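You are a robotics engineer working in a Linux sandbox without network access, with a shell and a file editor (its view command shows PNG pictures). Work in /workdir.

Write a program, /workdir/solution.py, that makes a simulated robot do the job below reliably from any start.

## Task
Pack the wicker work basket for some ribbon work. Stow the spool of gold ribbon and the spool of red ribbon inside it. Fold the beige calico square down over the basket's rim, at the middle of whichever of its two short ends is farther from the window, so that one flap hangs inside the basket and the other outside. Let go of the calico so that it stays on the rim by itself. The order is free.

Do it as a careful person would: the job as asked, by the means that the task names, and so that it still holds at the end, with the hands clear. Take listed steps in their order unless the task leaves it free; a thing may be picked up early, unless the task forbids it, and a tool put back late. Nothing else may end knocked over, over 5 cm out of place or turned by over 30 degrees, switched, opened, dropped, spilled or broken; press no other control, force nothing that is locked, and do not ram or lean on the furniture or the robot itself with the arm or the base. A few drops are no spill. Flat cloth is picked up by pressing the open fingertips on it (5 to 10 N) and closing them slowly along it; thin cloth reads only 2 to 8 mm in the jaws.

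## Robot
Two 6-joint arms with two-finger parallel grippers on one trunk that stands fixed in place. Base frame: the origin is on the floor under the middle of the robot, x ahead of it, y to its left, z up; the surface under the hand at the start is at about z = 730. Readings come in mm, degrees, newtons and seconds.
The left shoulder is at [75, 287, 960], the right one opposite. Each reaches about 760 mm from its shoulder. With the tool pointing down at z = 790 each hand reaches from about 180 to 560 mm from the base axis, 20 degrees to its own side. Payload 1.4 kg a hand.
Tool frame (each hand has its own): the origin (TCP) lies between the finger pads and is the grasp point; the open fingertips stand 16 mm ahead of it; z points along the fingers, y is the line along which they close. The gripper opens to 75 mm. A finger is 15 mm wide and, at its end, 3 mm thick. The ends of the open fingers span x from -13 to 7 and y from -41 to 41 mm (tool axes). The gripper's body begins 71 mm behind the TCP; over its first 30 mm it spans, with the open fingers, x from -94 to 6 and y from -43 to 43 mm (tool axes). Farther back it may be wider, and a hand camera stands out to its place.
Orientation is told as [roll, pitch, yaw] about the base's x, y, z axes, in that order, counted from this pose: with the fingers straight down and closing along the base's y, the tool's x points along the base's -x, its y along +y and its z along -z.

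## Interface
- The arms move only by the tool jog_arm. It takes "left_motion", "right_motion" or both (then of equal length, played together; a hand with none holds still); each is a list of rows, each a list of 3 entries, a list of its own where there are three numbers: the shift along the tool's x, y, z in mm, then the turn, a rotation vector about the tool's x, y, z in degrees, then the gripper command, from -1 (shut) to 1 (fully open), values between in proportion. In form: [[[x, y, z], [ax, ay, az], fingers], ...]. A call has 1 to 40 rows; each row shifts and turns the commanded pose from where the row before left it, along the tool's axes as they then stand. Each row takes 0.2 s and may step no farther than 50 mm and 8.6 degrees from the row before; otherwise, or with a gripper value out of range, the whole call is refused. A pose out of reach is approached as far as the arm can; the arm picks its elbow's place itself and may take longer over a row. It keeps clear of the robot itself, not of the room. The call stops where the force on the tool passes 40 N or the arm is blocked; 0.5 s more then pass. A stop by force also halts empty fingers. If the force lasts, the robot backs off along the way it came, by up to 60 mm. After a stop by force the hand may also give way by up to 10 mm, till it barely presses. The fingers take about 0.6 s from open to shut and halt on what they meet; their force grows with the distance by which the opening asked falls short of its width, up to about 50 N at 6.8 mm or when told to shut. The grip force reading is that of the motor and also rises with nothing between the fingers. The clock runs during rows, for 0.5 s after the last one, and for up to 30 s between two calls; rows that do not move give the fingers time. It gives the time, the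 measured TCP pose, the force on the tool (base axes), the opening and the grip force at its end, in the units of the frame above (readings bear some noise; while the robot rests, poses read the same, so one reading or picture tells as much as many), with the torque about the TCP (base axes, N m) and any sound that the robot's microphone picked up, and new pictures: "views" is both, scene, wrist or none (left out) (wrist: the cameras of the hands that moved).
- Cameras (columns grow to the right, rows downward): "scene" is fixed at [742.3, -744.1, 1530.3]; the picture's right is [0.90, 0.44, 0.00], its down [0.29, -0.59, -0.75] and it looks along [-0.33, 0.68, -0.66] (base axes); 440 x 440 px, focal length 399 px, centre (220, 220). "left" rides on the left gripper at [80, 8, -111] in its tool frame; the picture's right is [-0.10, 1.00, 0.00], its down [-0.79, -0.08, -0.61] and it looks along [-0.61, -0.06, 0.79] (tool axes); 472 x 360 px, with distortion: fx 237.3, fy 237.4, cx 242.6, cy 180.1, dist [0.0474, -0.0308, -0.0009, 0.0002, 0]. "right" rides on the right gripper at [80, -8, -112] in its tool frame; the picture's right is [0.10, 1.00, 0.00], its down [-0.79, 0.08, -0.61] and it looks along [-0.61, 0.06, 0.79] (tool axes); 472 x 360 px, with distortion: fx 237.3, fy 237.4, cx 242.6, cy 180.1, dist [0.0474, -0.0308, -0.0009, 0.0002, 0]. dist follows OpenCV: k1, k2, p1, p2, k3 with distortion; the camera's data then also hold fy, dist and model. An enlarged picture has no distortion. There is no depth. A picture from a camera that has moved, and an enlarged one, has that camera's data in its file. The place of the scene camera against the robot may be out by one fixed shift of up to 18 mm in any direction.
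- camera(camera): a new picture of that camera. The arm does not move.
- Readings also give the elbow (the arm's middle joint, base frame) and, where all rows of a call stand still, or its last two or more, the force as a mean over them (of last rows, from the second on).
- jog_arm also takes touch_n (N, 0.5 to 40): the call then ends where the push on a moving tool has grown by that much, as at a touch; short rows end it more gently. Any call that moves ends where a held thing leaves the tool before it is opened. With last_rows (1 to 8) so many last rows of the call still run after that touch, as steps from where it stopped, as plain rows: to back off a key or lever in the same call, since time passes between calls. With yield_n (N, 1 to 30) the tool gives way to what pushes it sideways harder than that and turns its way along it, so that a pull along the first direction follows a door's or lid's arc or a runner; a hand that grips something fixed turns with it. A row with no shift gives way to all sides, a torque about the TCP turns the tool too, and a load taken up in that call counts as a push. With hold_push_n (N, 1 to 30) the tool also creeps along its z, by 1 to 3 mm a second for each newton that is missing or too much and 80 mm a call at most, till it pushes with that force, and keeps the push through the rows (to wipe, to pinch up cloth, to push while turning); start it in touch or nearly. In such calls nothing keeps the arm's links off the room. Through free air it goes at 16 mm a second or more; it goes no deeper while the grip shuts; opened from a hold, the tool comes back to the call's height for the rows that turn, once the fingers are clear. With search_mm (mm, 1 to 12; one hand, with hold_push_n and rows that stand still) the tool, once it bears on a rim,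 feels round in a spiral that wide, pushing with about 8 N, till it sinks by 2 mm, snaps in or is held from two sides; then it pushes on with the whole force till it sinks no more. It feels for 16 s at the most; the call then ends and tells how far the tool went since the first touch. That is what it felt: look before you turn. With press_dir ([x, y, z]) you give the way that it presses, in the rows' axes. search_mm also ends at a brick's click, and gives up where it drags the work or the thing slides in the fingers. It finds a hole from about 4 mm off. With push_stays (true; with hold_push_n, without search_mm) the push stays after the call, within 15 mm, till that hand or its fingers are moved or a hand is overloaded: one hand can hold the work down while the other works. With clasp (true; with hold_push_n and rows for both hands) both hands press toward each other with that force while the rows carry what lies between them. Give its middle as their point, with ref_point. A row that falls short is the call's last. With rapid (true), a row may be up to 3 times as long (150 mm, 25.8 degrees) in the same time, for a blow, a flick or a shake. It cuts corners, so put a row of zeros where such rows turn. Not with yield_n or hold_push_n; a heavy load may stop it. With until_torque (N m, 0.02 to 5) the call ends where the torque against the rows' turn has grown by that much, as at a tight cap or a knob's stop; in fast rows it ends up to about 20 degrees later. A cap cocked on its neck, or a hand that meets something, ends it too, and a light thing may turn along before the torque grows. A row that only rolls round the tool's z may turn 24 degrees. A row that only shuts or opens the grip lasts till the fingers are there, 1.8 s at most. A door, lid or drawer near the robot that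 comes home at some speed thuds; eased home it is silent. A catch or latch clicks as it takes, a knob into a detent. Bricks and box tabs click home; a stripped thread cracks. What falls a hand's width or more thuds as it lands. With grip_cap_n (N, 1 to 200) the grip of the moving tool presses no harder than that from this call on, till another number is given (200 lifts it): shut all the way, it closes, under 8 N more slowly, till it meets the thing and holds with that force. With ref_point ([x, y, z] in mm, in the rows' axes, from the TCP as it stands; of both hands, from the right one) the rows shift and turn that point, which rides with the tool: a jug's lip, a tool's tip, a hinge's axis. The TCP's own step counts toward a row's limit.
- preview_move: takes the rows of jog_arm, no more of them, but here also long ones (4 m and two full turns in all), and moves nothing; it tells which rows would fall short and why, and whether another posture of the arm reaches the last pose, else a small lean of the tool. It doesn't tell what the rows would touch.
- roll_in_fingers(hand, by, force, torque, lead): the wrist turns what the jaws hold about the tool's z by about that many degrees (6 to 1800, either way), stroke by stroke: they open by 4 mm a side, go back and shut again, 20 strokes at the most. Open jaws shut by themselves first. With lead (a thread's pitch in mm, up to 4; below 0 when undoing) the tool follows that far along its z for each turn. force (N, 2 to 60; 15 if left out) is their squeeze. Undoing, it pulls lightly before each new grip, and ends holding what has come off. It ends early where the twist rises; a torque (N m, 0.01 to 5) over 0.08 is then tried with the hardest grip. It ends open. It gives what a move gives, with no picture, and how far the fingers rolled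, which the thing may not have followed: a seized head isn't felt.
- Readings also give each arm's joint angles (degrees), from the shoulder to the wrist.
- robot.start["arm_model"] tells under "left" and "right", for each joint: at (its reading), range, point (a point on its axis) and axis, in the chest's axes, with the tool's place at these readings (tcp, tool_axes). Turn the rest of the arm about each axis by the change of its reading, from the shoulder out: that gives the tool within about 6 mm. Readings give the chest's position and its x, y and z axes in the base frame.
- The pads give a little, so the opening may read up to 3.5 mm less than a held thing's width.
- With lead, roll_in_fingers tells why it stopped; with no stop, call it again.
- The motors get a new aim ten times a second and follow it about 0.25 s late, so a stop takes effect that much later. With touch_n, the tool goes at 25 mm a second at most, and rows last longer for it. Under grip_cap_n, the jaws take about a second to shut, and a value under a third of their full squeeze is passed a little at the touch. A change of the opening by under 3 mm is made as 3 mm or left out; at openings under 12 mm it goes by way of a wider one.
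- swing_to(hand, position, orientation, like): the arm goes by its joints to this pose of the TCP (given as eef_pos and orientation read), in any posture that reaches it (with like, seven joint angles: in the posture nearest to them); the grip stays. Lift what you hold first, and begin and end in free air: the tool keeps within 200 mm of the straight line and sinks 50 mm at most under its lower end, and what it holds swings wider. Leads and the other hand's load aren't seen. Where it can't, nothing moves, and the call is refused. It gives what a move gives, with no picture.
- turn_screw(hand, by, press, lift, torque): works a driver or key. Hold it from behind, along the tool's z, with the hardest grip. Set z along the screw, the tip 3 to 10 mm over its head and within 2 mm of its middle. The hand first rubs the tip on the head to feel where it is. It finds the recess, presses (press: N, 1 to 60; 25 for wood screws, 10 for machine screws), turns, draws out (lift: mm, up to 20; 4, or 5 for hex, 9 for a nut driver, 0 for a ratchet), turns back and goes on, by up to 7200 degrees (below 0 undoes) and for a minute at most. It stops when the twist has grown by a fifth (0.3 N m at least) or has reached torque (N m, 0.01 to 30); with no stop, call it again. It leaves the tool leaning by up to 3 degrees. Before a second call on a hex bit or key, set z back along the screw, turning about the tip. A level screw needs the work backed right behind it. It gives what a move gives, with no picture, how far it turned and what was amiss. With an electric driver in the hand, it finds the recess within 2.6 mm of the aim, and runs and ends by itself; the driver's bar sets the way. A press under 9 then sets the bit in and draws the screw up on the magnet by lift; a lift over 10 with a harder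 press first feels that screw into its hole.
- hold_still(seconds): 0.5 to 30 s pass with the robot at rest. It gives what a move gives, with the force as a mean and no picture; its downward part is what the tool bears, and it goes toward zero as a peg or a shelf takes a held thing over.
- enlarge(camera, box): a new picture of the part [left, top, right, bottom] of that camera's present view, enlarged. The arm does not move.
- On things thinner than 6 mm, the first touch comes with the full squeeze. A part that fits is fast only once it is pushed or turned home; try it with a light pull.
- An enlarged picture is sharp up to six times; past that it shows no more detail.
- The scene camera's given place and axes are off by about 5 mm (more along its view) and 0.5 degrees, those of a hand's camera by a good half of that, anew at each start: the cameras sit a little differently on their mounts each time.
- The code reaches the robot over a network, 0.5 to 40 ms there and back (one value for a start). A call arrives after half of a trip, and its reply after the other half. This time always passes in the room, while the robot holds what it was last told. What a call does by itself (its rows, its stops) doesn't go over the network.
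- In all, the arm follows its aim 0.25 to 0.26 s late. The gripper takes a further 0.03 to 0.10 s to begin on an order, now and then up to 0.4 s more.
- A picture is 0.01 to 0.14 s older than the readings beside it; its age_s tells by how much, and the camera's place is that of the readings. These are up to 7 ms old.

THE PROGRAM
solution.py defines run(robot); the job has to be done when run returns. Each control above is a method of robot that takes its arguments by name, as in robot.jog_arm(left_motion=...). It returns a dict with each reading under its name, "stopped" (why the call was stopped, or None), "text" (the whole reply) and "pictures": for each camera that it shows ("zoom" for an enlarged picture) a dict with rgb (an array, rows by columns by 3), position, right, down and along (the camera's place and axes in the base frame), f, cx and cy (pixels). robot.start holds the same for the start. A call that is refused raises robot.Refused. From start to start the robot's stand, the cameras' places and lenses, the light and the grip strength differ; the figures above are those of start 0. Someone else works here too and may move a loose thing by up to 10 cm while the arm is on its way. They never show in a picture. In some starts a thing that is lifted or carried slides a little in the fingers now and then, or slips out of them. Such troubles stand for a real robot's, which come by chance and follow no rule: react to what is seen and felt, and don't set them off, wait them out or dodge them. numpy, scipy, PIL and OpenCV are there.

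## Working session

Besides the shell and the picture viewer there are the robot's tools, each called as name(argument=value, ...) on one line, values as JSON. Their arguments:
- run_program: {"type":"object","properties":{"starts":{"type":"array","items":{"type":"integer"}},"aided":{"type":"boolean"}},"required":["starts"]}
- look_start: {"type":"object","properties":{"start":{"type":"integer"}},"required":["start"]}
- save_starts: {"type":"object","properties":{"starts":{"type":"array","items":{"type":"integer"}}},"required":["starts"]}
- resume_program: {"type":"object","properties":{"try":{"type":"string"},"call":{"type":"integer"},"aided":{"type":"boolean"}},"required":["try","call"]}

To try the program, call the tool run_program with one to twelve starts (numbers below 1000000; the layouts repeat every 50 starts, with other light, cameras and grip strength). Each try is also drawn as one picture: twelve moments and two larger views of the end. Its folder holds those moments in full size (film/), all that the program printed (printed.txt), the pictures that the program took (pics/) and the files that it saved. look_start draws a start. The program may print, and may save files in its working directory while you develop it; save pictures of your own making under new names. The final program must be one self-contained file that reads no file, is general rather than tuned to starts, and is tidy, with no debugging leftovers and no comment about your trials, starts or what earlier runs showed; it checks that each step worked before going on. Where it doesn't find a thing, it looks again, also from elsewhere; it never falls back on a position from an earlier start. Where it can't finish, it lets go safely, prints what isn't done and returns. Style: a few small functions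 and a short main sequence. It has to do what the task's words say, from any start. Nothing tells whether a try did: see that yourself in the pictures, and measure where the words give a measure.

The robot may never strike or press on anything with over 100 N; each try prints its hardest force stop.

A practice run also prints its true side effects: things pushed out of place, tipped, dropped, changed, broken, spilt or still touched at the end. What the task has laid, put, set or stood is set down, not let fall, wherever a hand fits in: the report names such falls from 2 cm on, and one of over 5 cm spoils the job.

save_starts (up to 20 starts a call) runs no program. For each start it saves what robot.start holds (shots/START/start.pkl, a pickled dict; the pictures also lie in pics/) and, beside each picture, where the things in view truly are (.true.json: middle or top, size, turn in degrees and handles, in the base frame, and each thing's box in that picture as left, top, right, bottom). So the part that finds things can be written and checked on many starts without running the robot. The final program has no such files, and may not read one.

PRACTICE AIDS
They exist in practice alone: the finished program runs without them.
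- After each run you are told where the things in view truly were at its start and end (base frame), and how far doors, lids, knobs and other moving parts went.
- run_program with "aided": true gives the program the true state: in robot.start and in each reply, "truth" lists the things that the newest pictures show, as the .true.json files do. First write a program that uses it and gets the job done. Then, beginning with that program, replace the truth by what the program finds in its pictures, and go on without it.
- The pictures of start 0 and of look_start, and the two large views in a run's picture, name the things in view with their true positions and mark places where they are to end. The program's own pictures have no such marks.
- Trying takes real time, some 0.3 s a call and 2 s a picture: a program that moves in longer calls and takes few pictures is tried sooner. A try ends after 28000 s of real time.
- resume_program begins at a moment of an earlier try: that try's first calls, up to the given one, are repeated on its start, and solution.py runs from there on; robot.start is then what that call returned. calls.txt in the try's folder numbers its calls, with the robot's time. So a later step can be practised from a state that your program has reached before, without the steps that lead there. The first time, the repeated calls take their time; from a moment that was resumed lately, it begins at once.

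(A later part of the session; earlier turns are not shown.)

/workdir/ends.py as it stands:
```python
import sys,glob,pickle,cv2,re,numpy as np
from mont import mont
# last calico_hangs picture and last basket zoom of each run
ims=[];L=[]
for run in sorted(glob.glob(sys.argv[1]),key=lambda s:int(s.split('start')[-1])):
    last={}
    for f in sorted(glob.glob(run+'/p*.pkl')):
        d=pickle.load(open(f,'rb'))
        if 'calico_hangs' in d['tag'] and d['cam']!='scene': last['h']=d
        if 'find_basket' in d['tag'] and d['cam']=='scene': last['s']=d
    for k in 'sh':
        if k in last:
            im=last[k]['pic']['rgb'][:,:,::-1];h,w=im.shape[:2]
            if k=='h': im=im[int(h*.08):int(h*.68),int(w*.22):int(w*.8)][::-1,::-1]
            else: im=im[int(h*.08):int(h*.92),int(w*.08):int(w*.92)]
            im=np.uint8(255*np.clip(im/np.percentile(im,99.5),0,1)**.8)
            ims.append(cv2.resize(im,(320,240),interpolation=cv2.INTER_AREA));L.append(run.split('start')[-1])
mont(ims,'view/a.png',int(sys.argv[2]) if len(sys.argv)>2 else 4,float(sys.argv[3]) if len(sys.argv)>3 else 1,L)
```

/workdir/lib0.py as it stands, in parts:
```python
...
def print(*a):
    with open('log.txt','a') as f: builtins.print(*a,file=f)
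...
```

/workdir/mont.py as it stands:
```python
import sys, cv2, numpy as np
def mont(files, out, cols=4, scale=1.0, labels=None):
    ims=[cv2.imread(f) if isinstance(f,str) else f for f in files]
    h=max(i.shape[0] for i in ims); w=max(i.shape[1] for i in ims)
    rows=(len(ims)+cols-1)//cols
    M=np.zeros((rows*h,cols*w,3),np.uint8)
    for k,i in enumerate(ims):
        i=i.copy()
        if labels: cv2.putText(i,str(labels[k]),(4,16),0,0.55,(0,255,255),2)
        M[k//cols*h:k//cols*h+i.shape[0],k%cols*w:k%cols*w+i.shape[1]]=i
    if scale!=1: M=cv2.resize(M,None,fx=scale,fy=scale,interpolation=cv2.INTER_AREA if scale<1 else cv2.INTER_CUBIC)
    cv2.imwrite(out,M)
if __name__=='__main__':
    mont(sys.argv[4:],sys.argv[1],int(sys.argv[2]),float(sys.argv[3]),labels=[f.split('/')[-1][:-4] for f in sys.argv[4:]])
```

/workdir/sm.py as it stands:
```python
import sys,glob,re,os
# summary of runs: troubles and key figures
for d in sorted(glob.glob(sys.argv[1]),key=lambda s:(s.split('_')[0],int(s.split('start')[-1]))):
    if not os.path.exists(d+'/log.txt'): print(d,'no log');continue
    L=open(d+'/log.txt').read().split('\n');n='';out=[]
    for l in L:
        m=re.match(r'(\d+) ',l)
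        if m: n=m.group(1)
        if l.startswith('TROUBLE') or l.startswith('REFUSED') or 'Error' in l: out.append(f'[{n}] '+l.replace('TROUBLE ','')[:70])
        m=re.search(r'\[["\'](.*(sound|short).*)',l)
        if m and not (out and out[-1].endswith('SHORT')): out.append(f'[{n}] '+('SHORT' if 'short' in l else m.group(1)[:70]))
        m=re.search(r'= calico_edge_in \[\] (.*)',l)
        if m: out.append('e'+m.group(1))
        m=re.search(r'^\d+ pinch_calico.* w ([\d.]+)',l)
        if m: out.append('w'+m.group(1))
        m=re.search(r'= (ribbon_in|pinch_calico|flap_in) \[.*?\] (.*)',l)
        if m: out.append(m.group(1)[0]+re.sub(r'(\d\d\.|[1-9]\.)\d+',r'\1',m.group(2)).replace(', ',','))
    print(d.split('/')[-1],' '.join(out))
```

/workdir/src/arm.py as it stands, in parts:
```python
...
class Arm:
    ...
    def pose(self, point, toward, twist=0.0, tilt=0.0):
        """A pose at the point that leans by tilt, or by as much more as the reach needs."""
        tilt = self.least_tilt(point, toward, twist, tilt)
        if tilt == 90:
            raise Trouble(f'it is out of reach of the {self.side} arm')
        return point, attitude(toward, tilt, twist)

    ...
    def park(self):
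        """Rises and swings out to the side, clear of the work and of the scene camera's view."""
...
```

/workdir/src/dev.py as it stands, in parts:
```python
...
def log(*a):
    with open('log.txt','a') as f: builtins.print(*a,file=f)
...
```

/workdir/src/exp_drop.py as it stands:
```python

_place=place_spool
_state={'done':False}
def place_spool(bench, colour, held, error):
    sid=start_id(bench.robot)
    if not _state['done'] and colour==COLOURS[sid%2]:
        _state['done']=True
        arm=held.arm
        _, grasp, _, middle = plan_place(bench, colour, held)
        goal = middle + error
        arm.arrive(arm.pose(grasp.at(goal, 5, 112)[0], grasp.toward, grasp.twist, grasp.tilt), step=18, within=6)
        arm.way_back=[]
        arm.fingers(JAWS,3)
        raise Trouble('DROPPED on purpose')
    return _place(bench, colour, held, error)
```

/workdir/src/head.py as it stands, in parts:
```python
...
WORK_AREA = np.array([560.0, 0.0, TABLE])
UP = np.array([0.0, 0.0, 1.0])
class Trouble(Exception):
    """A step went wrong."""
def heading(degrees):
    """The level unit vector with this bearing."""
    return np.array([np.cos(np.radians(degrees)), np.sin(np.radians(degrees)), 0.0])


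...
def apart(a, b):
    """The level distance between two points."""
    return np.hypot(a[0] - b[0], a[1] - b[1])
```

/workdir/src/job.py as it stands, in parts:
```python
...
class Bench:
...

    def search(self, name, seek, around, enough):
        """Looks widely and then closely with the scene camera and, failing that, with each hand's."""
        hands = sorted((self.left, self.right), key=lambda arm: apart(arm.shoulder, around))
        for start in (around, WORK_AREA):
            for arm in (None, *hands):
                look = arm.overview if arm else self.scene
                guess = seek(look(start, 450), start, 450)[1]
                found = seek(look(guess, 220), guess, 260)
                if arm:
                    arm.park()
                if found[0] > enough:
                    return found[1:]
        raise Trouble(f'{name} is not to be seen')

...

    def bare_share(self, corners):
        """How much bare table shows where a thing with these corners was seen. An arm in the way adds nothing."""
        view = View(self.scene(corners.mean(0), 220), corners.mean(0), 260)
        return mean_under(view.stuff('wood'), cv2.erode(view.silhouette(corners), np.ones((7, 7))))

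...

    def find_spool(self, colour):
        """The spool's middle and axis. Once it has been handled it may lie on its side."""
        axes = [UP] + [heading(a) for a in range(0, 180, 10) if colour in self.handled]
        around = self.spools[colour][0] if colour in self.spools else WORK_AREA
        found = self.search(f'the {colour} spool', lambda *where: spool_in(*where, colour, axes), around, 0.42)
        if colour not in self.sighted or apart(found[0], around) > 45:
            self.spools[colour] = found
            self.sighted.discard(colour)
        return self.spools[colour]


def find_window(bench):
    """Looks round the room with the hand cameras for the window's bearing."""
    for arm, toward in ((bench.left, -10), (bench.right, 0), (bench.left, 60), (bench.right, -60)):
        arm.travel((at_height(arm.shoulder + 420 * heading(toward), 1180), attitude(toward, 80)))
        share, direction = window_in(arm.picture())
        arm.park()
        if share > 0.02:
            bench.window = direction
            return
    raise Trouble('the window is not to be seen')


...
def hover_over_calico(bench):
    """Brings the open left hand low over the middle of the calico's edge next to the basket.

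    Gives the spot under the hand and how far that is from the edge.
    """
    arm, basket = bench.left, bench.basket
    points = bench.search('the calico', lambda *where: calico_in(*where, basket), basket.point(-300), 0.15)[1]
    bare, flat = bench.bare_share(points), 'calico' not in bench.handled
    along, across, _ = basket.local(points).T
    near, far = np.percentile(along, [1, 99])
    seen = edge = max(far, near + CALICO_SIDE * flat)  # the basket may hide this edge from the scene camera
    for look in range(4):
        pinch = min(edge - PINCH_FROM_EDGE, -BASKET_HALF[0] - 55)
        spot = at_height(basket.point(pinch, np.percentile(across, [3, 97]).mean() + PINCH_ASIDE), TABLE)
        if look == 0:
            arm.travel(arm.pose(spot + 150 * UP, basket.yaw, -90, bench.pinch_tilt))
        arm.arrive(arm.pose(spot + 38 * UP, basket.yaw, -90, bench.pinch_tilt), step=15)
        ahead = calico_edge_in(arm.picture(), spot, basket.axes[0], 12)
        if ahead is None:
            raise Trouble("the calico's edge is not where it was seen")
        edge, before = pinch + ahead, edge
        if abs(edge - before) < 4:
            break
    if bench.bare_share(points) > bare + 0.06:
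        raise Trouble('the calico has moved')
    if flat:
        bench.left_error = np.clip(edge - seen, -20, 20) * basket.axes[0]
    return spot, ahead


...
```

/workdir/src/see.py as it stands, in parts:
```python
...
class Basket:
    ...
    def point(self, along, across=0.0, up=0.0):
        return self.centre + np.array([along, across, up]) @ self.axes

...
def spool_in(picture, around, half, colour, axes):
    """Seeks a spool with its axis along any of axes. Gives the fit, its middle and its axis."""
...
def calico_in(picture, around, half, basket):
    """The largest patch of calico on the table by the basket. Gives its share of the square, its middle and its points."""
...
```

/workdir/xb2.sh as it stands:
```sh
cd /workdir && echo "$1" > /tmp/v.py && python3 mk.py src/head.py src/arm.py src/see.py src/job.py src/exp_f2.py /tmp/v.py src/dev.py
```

View /workdir/view/a.png

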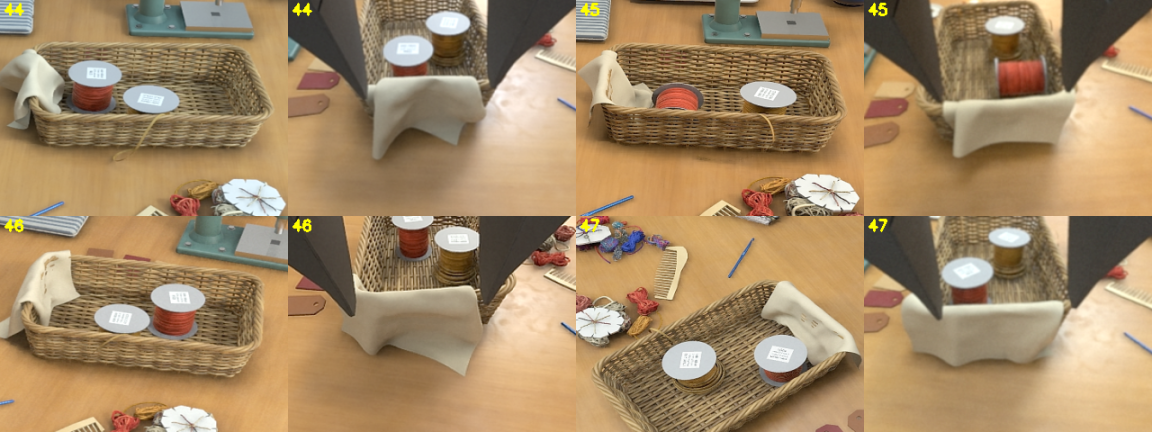

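```bash
cd /workdir && python3 - <<'EOF'
s=open('src/job.py').read()
old=s[s.index("    def search(self, name, seek, around, enough):"):s.index("    def bare_share")]
new='''    def search(self, name, seek, enough, places, half=450):
        """Looks round each likely place and at last over the whole work area.

        The scene camera looks first and, failing that, each hand's: once for a guess and again closely.
        """
        for around, half in [(place, half) for place in places] + [(WORK_AREA, 450)]:
            for arm in (None, *sorted((self.left, self.right), key=lambda arm: apart(arm.shoulder, around))):
                look = arm.overview if arm else self.scene
                guess = seek(look(around, half), around, half)[1]
                found = seek(look(guess, 220), guess, min(half, 260))
                if arm:
                    arm.park()
                if found[0] > enough:
                    return found[1:]
        raise Trouble(f'{name} is not to be seen')

    def find_basket(self):
        self.basket = self.search('the basket', basket_in, 0.42, [self.basket.centre] if self.basket else [])[1]
        self.first_seen = self.first_seen or self.basket
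        return self.basket

'''
s=s.replace(old,new)
old=s[s.index("    def find_spool(self, colour):"):s.index("def find_window")]
new='''    def find_spool(self, colour):
        """The spool's middle and axis. Once it has been handled it may lie on its side, or in the basket."""
        handled = colour in self.handled
        axes = [UP] + [heading(a) for a in range(0, 180, 10) if handled]
        places = [self.spools[colour][0]] if colour in self.spools else []
        places += [self.basket.centre] if handled else []
        found = self.search(f'the {colour} spool', lambda *where: spool_in(*where, colour, axes), 0.42, places, 190)
        if colour not in self.sighted or apart(found[0], places[0]) > 45:
            self.spools[colour] = found
            self.sighted.discard(colour)
        return self.spools[colour]


'''
s=s.replace(old,new)
s=s.replace("bench.search('the calico', lambda *where: calico_in(*where, basket), basket.point(-300), 0.15)[1]","bench.search('the calico', lambda *where: calico_in(*where, basket), 0.15, [basket.point(-300)])[1]")
open('src/job.py','w').write(s)
EOF
python3 mk.py src/head.py src/arm.py src/see.py src/job.py src/dev.py src/exp_drop.py && echo ok
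```

```text
ok
```

run_program(starts=[47,48,49,50], aided=true)

```text
start 47: the program ran to its end; ended at 273 s after 201 calls; force stops 0; side effects: none; picture: runs/031_start47/film.png
truly, at the start (base frame, mm): ribbon spool middle [556.0, -93.0, 765.0], turned 32.0 degrees; work basket middle [655.0, 160.0, 775.0], turned 0.0 degrees; ribbon spool middle [590.0, 15.0, 765.0], turned -90.0 degrees; calico square middle [360.0, 201.0, 731.0], its own corners [[254.0, 301.0, 731.0], [256.0, 107.0, 732.0], [453.0, 108.0, 733.0], [451.0, 301.0, 732.0]], 100% lying open; dotted lining middle [315.0, -478.0, 733.0], its own corners [[217.0, -412.0, 733.0], [318.0, -590.0, 734.0], [403.0, -521.0, 736.0], [323.0, -389.0, 746.0]], 100% lying open; woven pouch middle [343.0, -347.0, 747.0]; gold strap end middle [320.0, -238.0, 732.0]; gold strap middle [434.0, -252.0, 760.0]; flowered ribbon end middle [501.0, -418.0, 734.0]; woven pouch middle [415.0, -226.0, 748.0]; flowered ribbon middle [564.0, -433.0, 734.0]; crochet hook middle [510.0, -66.0, 732.0], turned -90.0 degrees; leather tag middle [555.0, 344.0, 731.0], turned -82.0 degrees; binder clip arm middle [584.0, -584.0, 741.0], turned to -0.0 degrees (shut 0.0, open 34.0); gold ribbon middle [477.0, -108.0, 731.0]
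truly, at the end (base frame, mm): ribbon spool middle [663.0, 126.0, 775.0], turned 119.0 degrees; work basket middle [659.0, 166.0, 775.0], turned 4.0 degrees; ribbon spool middle [674.0, 187.0, 773.0], turned -69.0 degrees; calico square middle [521.0, 149.0, 781.0], its own corners [[497.0, 249.0, 731.0], [485.0, 69.0, 731.0], [538.0, 88.0, 754.0], [555.0, 234.0, 738.0]], 27% lying open; dotted lining middle [315.0, -478.0, 733.0], its own corners [[217.0, -412.0, 733.0], [318.0, -590.0, 734.0], [403.0, -521.0, 736.0], [323.0, -389.0, 746.0]], 100% lying open; pressing board middle [375.0, 590.0, 741.0], turned -90.0 degrees; woven pouch middle [343.0, -347.0, 747.0]; flowered ribbon end middle [501.0, -418.0, 734.0]; gold strap end middle [320.0, -238.0, 732.0]
truly, parts that move: binder clip arm turns from 0 (shut) to 34 (open) degrees: -0 at the start, -0 to -0 on the way, -0 at the end
done: calico on the rim
done: gold spool in the basket
done: red spool in the basket
done: basket back in its place

start 48: the program ran to its end; ended at 217 s after 157 calls; force stops 0; side effects: none; picture: runs/031_start48/film.png
truly, at the start (base frame, mm): ribbon spool middle [556.0, -93.0, 765.0], turned 32.0 degrees; work basket middle [655.0, 160.0, 775.0], turned 0.0 degrees; ribbon spool middle [590.0, 15.0, 765.0], turned -90.0 degrees; calico square middle [360.0, 201.0, 731.0], its own corners [[254.0, 301.0, 731.0], [256.0, 107.0, 732.0], [453.0, 108.0, 733.0], [451.0, 301.0, 732.0]], 100% lying open; woven pouch middle [343.0, -347.0, 747.0]; dotted lining middle [315.0, -478.0, 733.0], its own corners [[217.0, -412.0, 733.0], [318.0, -590.0, 734.0], [403.0, -521.0, 736.0], [323.0, -389.0, 746.0]], 100% lying open; gold strap end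 middle [320.0, -238.0, 732.0]; gold strap middle [434.0, -252.0, 760.0]; flowered ribbon end middle [501.0, -418.0, 734.0]; woven pouch middle [415.0, -226.0, 748.0]; flowered ribbon middle [564.0, -433.0, 734.0]; crochet hook middle [510.0, -66.0, 732.0], turned -90.0 degrees; leather tag middle [555.0, 344.0, 731.0], turned -82.0 degrees; gold ribbon middle [477.0, -108.0, 731.0]
truly, at the end (base frame, mm): ribbon spool middle [689.0, 119.0, 774.0], turned 118.0 degrees; work basket middle [655.0, 160.0, 775.0], turned 3.0 degrees; ribbon spool middle [607.0, 186.0, 773.0], turned -89.0 degrees; calico square middle [517.0, 175.0, 785.0], its own corners [[529.0, 279.0, 755.0], [493.0, 100.0, 731.0], [517.0, 174.0, 793.0], [580.0, 214.0, 738.0]], 25% lying open; dotted lining middle [315.0, -478.0, 733.0], its own corners [[217.0, -412.0, 733.0], [318.0, -590.0, 734.0], [403.0, -521.0, 736.0], [323.0, -389.0, 746.0]], 100% lying open; pressing board middle [375.0, 590.0, 741.0], turned -90.0 degrees; woven pouch middle [343.0, -347.0, 747.0]; gold strap end middle [320.0, -238.0, 732.0]; flowered ribbon end middle [501.0, -418.0, 734.0]; sponge middle [-110.0, 790.0, 816.0]; gold strap middle [434.0, -252.0, 760.0]
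done: calico on the rim
done: gold spool in the basket
done: red spool in the basket
done: basket back in its place

start 49: the program ran to its end; ended at 348 s after 247 calls; force stops 0; side effects: none; picture: runs/031_start49/film.png
truly, at the start (base frame, mm): ribbon spool middle [556.0, -93.0, 765.0], turned 32.0 degrees; work basket middle [655.0, 160.0, 775.0], turned 0.0 degrees; ribbon spool middle [590.0, 15.0, 765.0], turned -90.0 degrees; calico square middle [360.0, 201.0, 731.0], its own corners [[254.0, 301.0, 731.0], [256.0, 107.0, 732.0], [453.0, 108.0, 733.0], [451.0, 301.0, 732.0]], 100% lying open; woven pouch middle [343.0, -347.0, 747.0]; dotted lining middle [315.0, -478.0, 733.0], its own corners [[217.0, -412.0, 733.0], [318.0, -590.0, 734.0], [403.0, -521.0, 736.0], [323.0, -389.0, 746.0]], 100% lying open; gold strap end middle [320.0, -238.0, 732.0]; gold strap middle [434.0, -252.0, 760.0]; flowered ribbon end middle [501.0, -418.0, 734.0]; woven pouch middle [415.0, -226.0, 748.0]; leather tag middle [555.0, 344.0, 731.0], turned -82.0 degrees; flowered ribbon middle [564.0, -433.0, 734.0]; leather tag middle [607.0, 340.0, 731.0], turned -91.0 degrees; pressing board middle [375.0, 590.0, 741.0], turned -90.0 degrees; leather tag middle [649.0, 336.0, 731.0], turned -100.0 degrees
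truly, at the end (base frame, mm): ribbon spool middle [690.0, 132.0, 774.0], turned 80.0 degrees; work basket middle [643.0, 168.0, 775.0], turned 4.0 degrees; ribbon spool middle [586.0, 183.0, 773.0], turned -28.0 degrees; calico square middle [499.0, 173.0, 784.0], its own corners [[494.0, 219.0, 731.0], [462.0, 118.0, 731.0], [510.0, 173.0, 777.0], [526.0, 236.0, 743.0]], 22% lying open; dotted lining middle [315.0, -478.0, 733.0], its own corners [[217.0, -412.0, 733.0], [318.0, -590.0, 734.0], [403.0, -521.0, 736.0], [323.0, -389.0, 746.0]], 100% lying open; pressing board middle [375.0, 590.0, 741.0], turned -90.0 degrees; woven pouch middle [343.0, -347.0, 747.0]; gold strap end middle [320.0, -238.0, 732.0]; flowered ribbon end middle [501.0, -418.0, 734.0]; sponge middle [-110.0, 790.0, 816.0]; gold strap middle [434.0, -252.0, 760.0]
done: calico on the rim
done: gold spool in the basket
NOT DONE: red spool in the basket: no spool stands where it was seen
done: basket back in its place

start 50: the program ran to its end; ended at 353 s after 241 calls; force stops 0; side effects: none; picture: runs/031_start50/film.png
truly, at the start (base frame, mm): ribbon spool middle [606.0, -193.0, 765.0], turned 32.0 degrees; work basket middle [705.0, 60.0, 775.0], turned 0.0 degrees; ribbon spool middle [640.0, -85.0, 765.0], turned -90.0 degrees; calico square middle [410.0, 101.0, 731.0], its own corners [[304.0, 201.0, 731.0], [306.0, 7.0, 732.0], [503.0, 8.0, 733.0], [501.0, 201.0, 732.0]], 100% lying open; woven pouch middle [393.0, -447.0, 747.0]; dotted lining middle [365.0, -578.0, 733.0], its own corners [[267.0, -512.0, 733.0], [368.0, -690.0, 734.0], [453.0, -621.0, 736.0], [373.0, -489.0, 746.0]], 100% lying open; gold strap end middle [370.0, -338.0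, 732.0]; gold strap middle [484.0, -352.0, 760.0]; woven pouch middle [465.0, -326.0, 748.0]; flowered ribbon end middle [551.0, -518.0, 734.0]; leather tag middle [605.0, 244.0, 731.0], turned -82.0 degrees
truly, at the end (base frame, mm): ribbon spool middle [760.0, 84.0, 773.0], turned -81.0 degrees; work basket middle [701.0, 48.0, 775.0], turned 3.0 degrees; ribbon spool middle [625.0, 2.0, 773.0], turned -95.0 degrees; calico square middle [560.0, 51.0, 784.0], its own corners [[540.0, 150.0, 731.0], [547.0, -28.0, 730.0], [595.0, -25.0, 739.0], [556.0, 120.0, 824.0]], 25% lying open; dotted lining middle [365.0, -578.0, 733.0], its own corners [[267.0, -512.0, 733.0], [368.0, -690.0, 734.0], [453.0, -621.0, 736.0], [373.0, -489.0, 746.0]], 100% lying open; sponge middle [-60.0, 690.0, 816.0]; woven pouch middle [393.0, -447.0, 747.0]; pressing board middle [425.0, 490.0, 741.0], turned -90.0 degrees; gold strap end middle [370.0, -338.0, 732.0]; spray bottle middle [-50.0, 880.0, 935.0], turned -90.0 degrees; gold strap middle [484.0, -352.0, 760.0]; iron heat dial middle [450.0, 840.0, 817.0], turned to 0.0 degrees (shut 0.0, open 270.0); woven pouch middle [465.0, -326.0, 747.0]; flowered ribbon end middle [551.0, -518.0, 734.0]
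truly, parts that move: iron heat dial turns from 0 (shut) to 270 (open) degrees: 0 at the start, 0 to 0 on the way, 0 at the end; eyelet press ram slides from 0 (shut) to 22 (open) mm: -0 at the start, -0 to -0 on the way, -0 at the end; eyelet press lever turns from 0 (shut) to 40 (open) degrees: -0 at the start, -0 to -0 on the way, -0 at the end; row counter row key slides from 0 (shut) to 3 (open) mm: -0 at the start, -0 to -0 on the way, -0 at the end
done: calico on the rim
done: gold spool in the basket
done: red spool in the basket
done: basket back in its place
```

```bash
cd /workdir && python3 sm.py 'runs/031_*'; grep -n -A60 "DROPPED" runs/031_start49/log.txt | cut -c1-150 | grep -v "^[0-9]*-[0-9]* move" | head -60; python3 ends.py 'runs/031_*' 4 0.9
```

```text
031_start47 e52 e45 w1.6 e71 p181 f168. r[0.791,-4.] [139] the spool has moved r[0.915,-2.] [160] DROPPED on purpose f102.
031_start48 e45 w1.8 e39 p149 f106. r[0.832,0.0] [85] DROPPED on purpose r[0.949,0.0] f108.
031_start49 e48 w1.6 e50 p160 f116. r[0.763,-2.] r[0.913,0.0] [112] DROPPED on purpose [130] the jaws did not take the spool [131] SHORT [145] no spool stands where it was seen [159] no spool stands where it was seen [175] no spool stands where it was seen [189] no spool stands where it was seen [205] no spool stands where it was seen [221] no spool stands where it was seen f116.
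031_start50 e50 e45 w6.3 e45 p155 f126. r[0.753,-2.] [85] DROPPED on purpose [137] the hand has met something r[0.878,-8.] [201] the hand has met something [213] the hand has met something [230] SHORT f112.
170:TROUBLE DROPPED on purpose
172-114    pic 45 scene scene<search<find_spool<stow_spool<attempt
173-      = spool_in ['red'] [0.369, [655.3, -69.1, 765.0], [0.8, 0.6, 0.0]]
174-115    pic 46 scene scene<search<find_spool<stow_spool<attempt
175-      = spool_in ['red'] [0.37, [657.3, -67.1, 765.0], [0.8, 0.6, 0.0]]
177-117    pic 47 left picture<overview<search<find_spool<stow_spool
178-      = spool_in ['red'] [0.411, [665.3, -23.1, 765.0], [-0.9, 0.5, 0.0]]
180-119    pic 48 left picture<overview<search<find_spool<stow_spool
181-      = spool_in ['red'] [0.466, [661.3, -19.1, 765.0], [-0.9, 0.5, 0.0]]
183-121    pic 49 scene scene<search<find_basket<stow_spool<attempt
184-      = basket_in [] [0.573, [502.8, 212.7, 820.0], (502, 212, 'yaw', 1.0)]
185-122    pic 50 scene scene<search<find_basket<stow_spool<attempt
186-      = basket_in [] [0.694, [504.9, 210.4, 820.0], (504, 210, 'yaw', 0.6)]
187-      = place_for_packing ['red'] (504, 210, 'yaw', 0.6)
195-130 fingers<pick_spool<g<stow_spool r t 183.7 n 5 [645.5, -17.2, 750.9] [36.3, -23.2, -47.5] F [-2.4, -0.7, 3.6] w 0.0 16.2 q [24, 71, 0, 54, 11, 
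196-TROUBLE the jaws did not take the spool
197-131 fingers<withdraw<attempt r t 185.4 n 2 [657.7, 0.4, 774.0] [42.2, -23.3, -48.8] F [4.8, 3.5, 0.7] w 74.9 0.0 q [24, 71, 0, 53, 8, 95, 62]  ["r
200-134    pic 51 scene scene<search<find_spool<stow_spool<attempt
201-      = spool_in ['red'] [0.376, [655.3, -69.1, 765.0], [0.8, 0.6, 0.0]]
202-135    pic 52 scene scene<search<find_spool<stow_spool<attempt
203-      = spool_in ['red'] [0.374, [657.3, -67.1, 765.0], [0.8, 0.6, 0.0]]
205-137    pic 53 right picture<overview<search<find_spool<stow_spool
206-      = spool_in ['red'] [0.423, [719.3, -39.1, 765.0], [0.0, 0.0, 1.0]]
208-139    pic 54 right picture<overview<search<find_spool<stow_spool
209-      = spool_in ['red'] [0.467, [719.3, -43.1, 765.0], [0.0, 0.0, 1.0]]
211-141    pic 55 scene scene<search<find_basket<stow_spool<attempt
212-      = basket_in [] [0.585, [502.3, 212.5, 820.0], (502, 212, 'yaw', 0.5)]
213-142    pic 56 scene scene<search<find_basket<stow_spool<attempt
214-      = basket_in [] [0.694, [504.7, 210.8, 820.0], (504, 210, 'yaw', 0.5)]
215-      = place_for_packing ['red'] (504, 210, 'yaw', 0.5)
218-145    pic 57 right picture<sight_spool<pick_spool<g<stow_spool
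219-      = spool_in ['red'] [0.299, [685.3, -45.1, 765.0], [0.0, 0.0, 1.0]]
220-      = flange_in [] [0.414, [741.7, -32.9, 777.9]]
221-TROUBLE no spool stands where it was seen
224-148    pic 58 scene scene<search<find_spool<stow_spool<attempt
225-      = spool_in ['red'] [0.376, [655.3, -69.1, 765.0], [0.8, 0.6, 0.0]]
226-149    pic 59 scene scene<search<find_spool<stow_spool<attempt
227-      = spool_in ['red'] [0.374, [657.3, -67.1, 765.0], [0.8, 0.6, 0.0]]
229-151    pic 60 right picture<overview<search<find_spool<stow_spool
230-      = spool_in ['red'] [0.468, [717.3, -43.1, 765.0], [0.0, 0.0, 1.0]]
```

View /workdir/view/a.png

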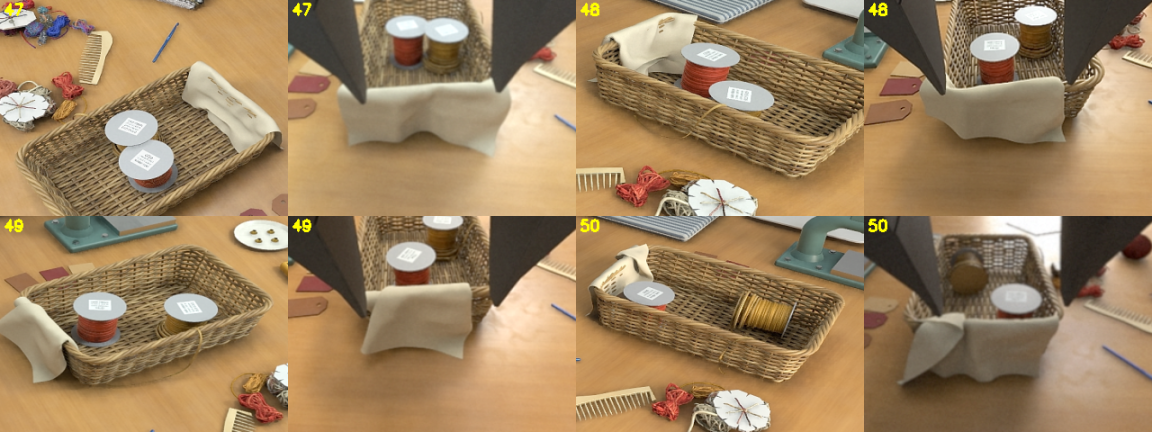

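```bash
cd /workdir && python3 - <<'EOF'
import glob,re,collections
rows=[]
for f in sorted(glob.glob('runs/02[4-9]_*/log.txt')+glob.glob('runs/03*/log.txt')):
    L=open(f).read().split('\n'); cam=None; k=0
    for l in L:
        m=re.search(r'pic (\d+) (\w+) (\S*)',l)
        if m: cam=m.group(2); tag=m.group(3)
        m=re.search(r"= spool_in \['(\w+)'\] \[([-\d.]+), \[(.*?)\], \[(.*?)\]",l)
        if m and 'search' in tag:
            up=m.group(4).endswith('1.0') and m.group(4).startswith('0.0, 0.0')
            rows.append((f[5:16],cam,m.group(1),float(m.group(2)),up,m.group(3)))
import numpy as np
s=[r[3] for r in rows if r[1]=='scene' and r[4]]
print('scene standing',len(s),np.percentile(s,[0,1,2,5,10,50]))
print([ (r[0],r[2],r[3],r[5]) for r in rows if r[1]=='scene' and r[4] and r[3]<0.6][:40])
print('scene lying');  [print(r) for r in rows if r[1]=='scene' and not r[4] and r[3]>0.39]
print('hand'); seen=set()
for r in rows:
    if r[1]!='scene' and (r[0],r[1],round(r[3],1),r[4]) not in seen: seen.add((r[0],r[1],round(r[3],1),r[4])); print(r)
EOF
```

```text
scene standing 396 [0.178  0.1963 0.228  0.393  0.508  0.706 ]
[('024_start23', 'gold', 0.516, '560.0, -84.0, 765.0'), ('024_start23', 'gold', 0.527, '554.0, -96.0, 765.0'), ('024_start23', 'red', 0.591, '588.0, 14.0, 765.0'), ('024_start23', 'gold', 0.594, '554.0, -96.0, 765.0'), ('024_start23', 'gold', 0.527, '554.0, -96.0, 765.0'), ('024_start31', 'gold', 0.584, '558.0, -208.0, 765.0'), ('024_start31', 'gold', 0.596, '560.0, -194.0, 765.0'), ('024_start31', 'gold', 0.599, '560.0, -194.0, 765.0'), ('024_start32', 'gold', 0.546, '502.0, -98.0, 765.0'), ('024_start32', 'gold', 0.583, '504.0, -96.0, 765.0'), ('024_start32', 'gold', 0.543, '496.0, -98.0, 765.0'), ('024_start32', 'gold', 0.581, '498.0, -96.0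, 765.0'), ('025_start33', 'gold', 0.508, '606.0, -136.0, 765.0'), ('025_start33', 'gold', 0.501, '608.0, -144.0, 765.0'), ('025_start33', 'red', 0.239, '750.0, -280.0, 765.0'), ('025_start33', 'red', 0.243, '720.0, -376.0, 765.0'), ('025_start33', 'gold', 0.567, '610.0, -144.0, 765.0'), ('025_start33', 'gold', 0.504, '608.0, -144.0, 765.0'), ('025_start35', 'red', 0.457, '800.0, -100.0, 765.0'), ('025_start35', 'red', 0.546, '792.0, -98.0, 765.0'), ('025_start35', 'red', 0.535, '792.0, -98.0, 765.0'), ('025_start35', 'red', 0.541, '792.0, -98.0, 765.0'), ('025_start35', 'red', 0.535, '792.0, -98.0, 765.0'), ('025_start35', 'red', 0.541, '792.0, -98.0, 765.0'), ('025_start35', 'red', 0.536, '792.0, -98.0, 765.0'), ('025_start35', 'red', 0.54, '792.0, -98.0, 765.0'), ('025_start36', 'gold', 0.513, '556.0, -188.0, 765.0'), ('025_start36', 'gold', 0.537, '552.0, -204.0, 765.0'), ('025_start36', 'gold', 0.594, '554.0, -196.0, 765.0'), ('025_start36', 'gold', 0.228, '366.0, -310.0, 765.0'), ('025_start36', 'gold', 0.221, '380.0, -326.0, 765.0'), ('025_start36', 'gold', 0.228, '372.0, -314.0, 765.0'), ('025_start36', 'gold', 0.221, '380.0, -326.0, 765.0'), ('026_start33', 'gold', 0.508, '606.0, -136.0, 765.0'), ('026_start33', 'gold', 0.505, '608.0, -144.0, 765.0'), ('026_start33', 'red', 0.238, '750.0, -280.0, 765.0'), ('026_start33', 'red', 0.243, '720.0, -376.0, 765.0'), ('026_start33', 'gold', 0.573, '610.0, -144.0, 765.0'), ('026_start33', 'gold', 0.497, '610.0, -144.0, 765.0'), ('026_start34', 'gold', 0.594, '478.0, 190.0, 765.0')]
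scene lying
('025_start33', 'scene', 'red', 0.581, False, '492.0, -86.0, 765.0')
('025_start33', 'scene', 'red', 0.491, False, '492.0, -86.0, 765.0')
('025_start33', 'scene', 'red', 0.457, False, '824.0, -100.0, 765.0')
('025_start33', 'scene', 'red', 0.532, False, '828.0, -104.0, 765.0')
('025_start33', 'scene', 'red', 0.514, False, '828.0, -104.0, 765.0')
('025_start33', 'scene', 'red', 0.531, False, '828.0, -104.0, 765.0')
('025_start33', 'scene', 'red', 0.516, False, '828.0, -104.0, 765.0')
('025_start33', 'scene', 'red', 0.53, False, '828.0, -104.0, 765.0')
('025_start33', 'scene', 'red', 0.516, False, '828.0, -104.0, 765.0')
('025_start33', 'scene', 'red', 0.532, False, '828.0, -104.0, 765.0')
('025_start36', 'scene', 'gold', 0.566, False, '504.0, -190.0, 765.0')
('025_start36', 'scene', 'gold', 0.558, False, '506.0, -188.0, 765.0')
('025_start36', 'scene', 'gold', 0.504, False, '538.0, -218.0, 765.0')
('025_start36', 'scene', 'gold', 0.593, False, '538.0, -220.0, 765.0')
('026_start34', 'scene', 'gold', 0.441, False, '600.0, -142.0, 765.0')
('026_start34', 'scene', 'gold', 0.439, False, '592.0, -144.0, 765.0')
('026_start35', 'scene', 'red', 0.682, False, '472.0, -76.0, 765.0')
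('026_start35', 'scene', 'red', 0.676, False, '474.0, -70.0, 765.0')
('026_start36', 'scene', 'gold', 0.53, False, '502.0, -184.0, 765.0')
('026_start36', 'scene', 'gold', 0.573, False, '504.0, -186.0, 765.0')
('026_start36', 'scene', 'gold', 0.595, False, '512.0, 110.0, 765.0')
('026_start36', 'scene', 'gold', 0.604, False, '516.0, 104.0, 765.0')
('030_start45', 'scene', 'red', 0.518, False, '439.1, 110.4, 765.0')
('030_start45', 'scene', 'red', 0.524, False, '445.1, 100.4, 765.0')
hand
('025_start33', 'left', 'red', 0.499, True, '662.0, -46.0, 765.0')
('025_start33', 'left', 'red', 0.616, True, '662.0, -40.0, 765.0')
('025_start34', 'right', 'gold', 0.142, False, '646.0, -16.0, 765.0')
('025_start34', 'left', 'gold', 0.219, False, '628.0, -8.0, 765.0')
('025_start34', 'left', 'gold', 0.244, True, '708.0, -14.0, 765.0')
('025_start34', 'left', 'gold', 0.262, True, '704.0, -20.0, 765.0')
('025_start34', 'right', 'gold', 0.155, False, '646.0, -16.0, 765.0')
('025_start36', 'right', 'gold', 0.234, True, '710.0, -128.0, 765.0')
('025_start36', 'left', 'gold', 0.173, True, '788.0, -136.0, 765.0')
('025_start36', 'right', 'gold', 0.221, False, '644.0, -96.0, 765.0')
('025_start36', 'left', 'gold', 0.177, False, '966.0, 154.0, 765.0')
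('025_start36', 'left', 'gold', 0.089, True, '980.0, 96.0, 765.0')
('025_start36', 'left', 'gold', 0.253, True, '802.0, -156.0, 765.0')
('026_start33', 'left', 'red', 0.5, True, '662.0, -48.0, 765.0')
('026_start33', 'left', 'red', 0.62, True, '660.0, -40.0, 765.0')
('030_start44', 'right', 'gold', 0.448, True, '495.0, 213.6, 765.0')
('030_start44', 'right', 'gold', 0.582, True, '481.0, 165.6, 765.0')
('030_start46', 'right', 'gold', 0.303, True, '406.8, 166.4, 765.0')
('030_start46', 'right', 'gold', 0.673, True, '428.8, 146.4, 765.0')
('030_start47', 'left', 'gold', 0.538, True, '540.0, -88.0, 765.0')
('030_start47', 'left', 'gold', 0.559, True, '542.0, -90.0, 765.0')
('030_start47', 'left', 'red', 0.707, True, '584.0, 20.0, 765.0')
('030_start47', 'right', 'gold', 0.453, True, '534.0, -106.0, 765.0')
('030_start47', 'left', 'red', 0.464, False, '810.9, -176.4, 765.0')
('030_start47', 'left', 'red', 0.56, False, '812.9, -160.4, 765.0')
('030_start47', 'right', 'red', 0.633, False, '792.9, -244.4, 765.0')
('031_start47', 'left', 'gold', 0.549, True, '542.0, -88.0, 765.0')
('031_start47', 'left', 'gold', 0.553, True, '540.0, -90.0, 765.0')
('031_start47', 'left', 'red', 0.707, True, '584.0, 22.0, 765.0')
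('031_start47', 'right', 'gold', 0.462, True, '534.0, -104.0, 765.0')
('031_start47', 'left', 'red', 0.346, False, '616.4, -8.4, 765.0')
('031_start47', 'left', 'red', 0.358, False, '622.4, -6.4, 765.0')
('031_start47', 'right', 'red', 0.347, False, '602.4, -86.4, 765.0')
('031_start47', 'right', 'red', 0.325, True, '674.4, -54.4, 765.0')
('031_start48', 'right', 'gold', 0.131, False, '721.4, -25.1, 765.0')
('031_start48', 'right', 'gold', 0.123, True, '745.4, -17.1, 765.0')
('031_start48', 'left', 'gold', 0.085, False, '695.4, -3.1, 765.0')
('031_start48', 'left', 'gold', 0.209, True, '733.4, -29.1, 765.0')
('031_start48', 'left', 'gold', 0.641, True, '441.6, 107.5, 765.0')
('031_start48', 'left', 'gold', 0.736, True, '437.6, 113.5, 765.0')
('031_start49', 'left', 'red', 0.411, False, '665.3, -23.1, 765.0')
('031_start49', 'left', 'red', 0.466, False, '661.3, -19.1, 765.0')
('031_start49', 'right', 'red', 0.423, True, '719.3, -39.1, 765.0')
('031_start49', 'right', 'red', 0.467, True, '719.3, -43.1, 765.0')
('031_start50', 'right', 'gold', 0.112, True, '754.5, -116.1, 765.0')
('031_start50', 'right', 'gold', 0.135, False, '564.5, 35.9, 765.0')
('031_start50', 'left', 'gold', 0.064, True, '728.5, -44.1, 765.0')
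('031_start50', 'left', 'gold', 0.226, False, '538.5, 73.9, 765.0')
('031_start50', 'left', 'gold', 0.316, False, '506.4, 65.5, 765.0')
('031_start50', 'right', 'gold', 0.386, False, '498.4, 45.5, 765.0')
```

```bash
cd /workdir && python3 - <<'EOF'
s=open('src/job.py').read()
old=s[s.index("    def search(self, name"):s.index("    def bare_share")]
new='''    def search(self, name, seek, enough, likely, half=450):
        """Looks round the likely place and then over the whole work area.

        The scene camera looks first and, failing that, each hand's: once for a guess and again closely.
        """
        for around, half in ((likely, half), (WORK_AREA, 450)):
            for arm in (None, *sorted((self.left, self.right), key=lambda arm: apart(arm.shoulder, around))):
                look = arm.overview if arm else self.scene
                guess = seek(look(around, half), around, half)[1]
                found = seek(look(guess, 220), guess, min(half, 260))
                if arm:
                    arm.park()
                if found[0] > enough:
                    return found[1:]
        raise Trouble(f'{name} is not to be seen')

    def find_basket(self):
        self.basket = self.search('the basket', basket_in, 0.42, self.basket.centre if self.basket else WORK_AREA)[1]
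        self.first_seen = self.first_seen or self.basket
        return self.basket

'''
s=s.replace(old,new)
old=s[s.index("    def find_spool(self, colour):"):s.index("def find_window")]
new='''    def find_spool(self, colour):
        """The spool's middle and axis. Once it has been handled it may lie on its side, near where the hand was."""
        handled = colour in self.handled
        axes = [UP] + [heading(a) for a in range(0, 180, 10) if handled]
        likely = self.spools[colour][0] if colour in self.spools else WORK_AREA
        seek = lambda *where: spool_in(*where, colour, axes)
        found = self.search(f'the {colour} spool', seek, 0.42, likely, 150 if handled else 450)
        if colour not in self.sighted or apart(found[0], likely) > 45:
            self.spools[colour] = found
            self.sighted.discard(colour)
        return self.spools[colour]


'''
s=s.replace(old,new)
s=s.replace("0.15, [basket.point(-300)])[1]","0.15, basket.point(-300))[1]")
s=s.replace("""    goal = middle + error
    above = lambda back, up: arm.pose(grasp.at""","""    bench.spools[colour], goal = (middle, UP), middle + error
    above = lambda back, up: arm.pose(grasp.at""")
open('src/job.py','w').write(s)
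e=open('src/exp_drop.py').read()
e=e.replace("goal = middle + error","bench.spools[colour], goal = (middle, UP), middle + error")
open('src/exp_drop.py','w').write(e)
EOF
grep -n "SHORT\|TROUBLE" runs/031_start50/log.txt; grep -n -B6 -A3 "hand has met" runs/031_start50/log.txt | cut -c1-220 | head -60
```

```text
130:TROUBLE DROPPED on purpose
212:TROUBLE the hand has met something
297:TROUBLE the hand has met something
313:TROUBLE the hand has met something
206-      = spool_in ['red'] [0.857, [642.8, -85.1, 765.0], [0.0, 0.0, 1.0]]
207-      = flange_in [] [0.752, [638.6, -87.2, 801.5]]
208-134 move<arrive<pick_spool<g r t 198.3 n 8 [603.5, -99.7, 797.0] [-0.2, -38.9, 20.2] F [-0.1, 0.1, 2.8] w 75.0 0.0 q [20, 53, 0, 74, 12, 90, 0]  
209-135 move<arrive<pick_spool<g r t 199.3 n 2 [596.0, -104.0, 786.5] [-0.1, -37.8, 20.1] F [-2.0, -0.4, -0.5] w 75.0 0.1 q [20, 53, 0, 76, 11, 90, 0]  
210-136 move<arrive<pick_spool<g r t 200.0 n 1 [593.5, -103.2, 785.6] [-0.2, -37.2, 20.2] F [-1.1, 0.7, -1.0] w 75.0 0.1 q [20, 53, 0, 76, 12, 90, 0]  
211-137 move<arrive<pick_spool<g r t 200.8 n 1 [594.2, -103.3, 786.3] [-0.1, -37.4, 20.2] F [1.5, 0.7, -2.0] w 75.0 0.0 q [20, 53, 0, 76, 12, 90, 0]  
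212:TROUBLE the hand has met something
213-138 move<park<withdraw<attempt r t 202.9 n 8 [594.3, -103.8, 926.3] [0.2, -37.2, 20.2] F [-0.8, -0.6, -2.8] w 75.0 0.2 q [20, 45, 0, 59, 38, 89, 0]  
214-139 move<travel<park<withdraw r t 206.7 n 16 [191.2, -545.1, 1000.0] [1.1, -1.2, -19.8] F [-1.0, 2.2, -1.5] w 75.0 0.0 q [-57, 8, 0, 90, 80, 88, -37]  
215-140    pic 62 scene scene<search<find_spool<stow_spool<attempt
--
291-197    pic 77 scene scene<bare_share<_bs2<check_basket<slide_basket
292-      = bare 0.002
293-198 move<arrive<slide_basket<return_basket l t 288.6 n 6 [701.4, 175.2, 829.1] [-0.1, -54.9, 2.5] F [2.9, -0.5, 11.0] w 48.0 0.0 q [13, 60, 0, 63, 2, 103, 9]  
294-199 move<arrive<slide_basket<return_basket l t 289.8 n 3 [713.8, 172.6, 837.9] [-2.4, -59.1, 4.3] F [-6.1, 1.5, 13.3] w 48.0 0.1 q [13, 60, 0, 63, -2, 103, 9]  
295-200 move<arrive<slide_basket<return_basket l t 291.3 n 5 [713.3, 173.3, 836.6] [-2.1, -58.8, 4.1] F [-9.1, 2.1, 17.9] w 48.0 0.0 q [13, 60, 0, 63, -2, 102, 9]  
296-201 move<arrive<slide_basket<return_basket l t 292.6 n 4 [712.5, 173.3, 835.6] [-2.0, -58.5, 3.9] F [-4.6, 1.2, 22.7] w 48.0 0.0 q [13, 60, 0, 63, -2, 102, 9]  
297:TROUBLE the hand has met something
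298-202 fingers<withdraw<attempt l t 293.8 n 2 [712.5, 173.0, 835.6] [-2.0, -58.5, 3.9] F [-3.8, 1.5, 22.7] w 75.0 0.1 q [13, 60, 0, 63, -2, 102, 9]  
299-203 move<park<withdraw<attempt l t 295.4 n 5 [686.3, 180.0, 814.1] [3.4, -46.4, -0.3] F [-7.3, 2.1, -0.1] w 75.0 0.1 q [13, 63, 0, 55, 16, 102, 9]  
300-204 move<travel<park<withdraw l t 299.3 n 17 [188.0, 539.8, 999.2] [-0.4, -0.7, 20.6] F [1.3, -0.8, -0.2] w 75.0 0.1 q [-56, 7, 0, 92, 80, 89, -36]  
--
307-209    pic 80 scene scene<bare_share<_bs2<check_basket<slide_basket
308-      = bare 0.001
309-210 move<arrive<slide_basket<return_basket l t 307.2 n 6 [718.5, 171.7, 832.0] [-0.2, -56.0, 1.7] F [-7.3, 3.1, 9.0] w 48.0 0.0 q [13, 64, 0, 55, 4, 102, 8]  
310-211 move<arrive<slide_basket<return_basket l t 308.6 n 4 [718.6, 171.4, 831.1] [-0.1, -55.9, 1.5] F [-10.0, 2.1, 14.8] w 48.0 0.0 q [13, 64, 0, 55, 5, 102, 8]  
311-212 move<arrive<slide_basket<return_basket l t 309.7 n 3 [732.8, 167.8, 839.9] [-2.6, -60.0, 3.3] F [-14.9, 4.0, 17.0] w 48.0 0.1 q [13, 65, 0, 54, 0, 101, 8]  
312-213 move<arrive<slide_basket<return_basket l t 311.4 n 5 [731.6, 167.7, 838.7] [-2.7, -59.7, 3.4] F [-7.1, 2.1, 20.6] w 48.0 0.0 q [13, 65, 0, 54, 0, 101, 8]  
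313:TROUBLE the hand has met something
314-214 fingers<withdraw<attempt l t 312.5 n 2 [731.8, 167.8, 838.6] [-2.7, -59.6, 3.4] F [-7.9, 2.9, 20.8] w 75.0 0.0 q [13, 65, 0, 54, 1, 101, 8]  
315-215 move<park<withdraw<attempt l t 314.1 n 5 [689.8, 178.4, 801.0] [2.7, -46.4, -0.5] F [-5.0, 1.1, -2.1] w 75.0 0.0 q [13, 65, 0, 54, 14, 101, 9]  
316-216 move<travel<park<withdraw l t 318.0 n 17 [184.2, 539.7, 1000.1] [-1.3, -2.3, 20.9] F [-0.1, -0.3, -0.9] w 75.0 0.0 q [-58, 6, 0, 93, 79, 87, -37]  
```

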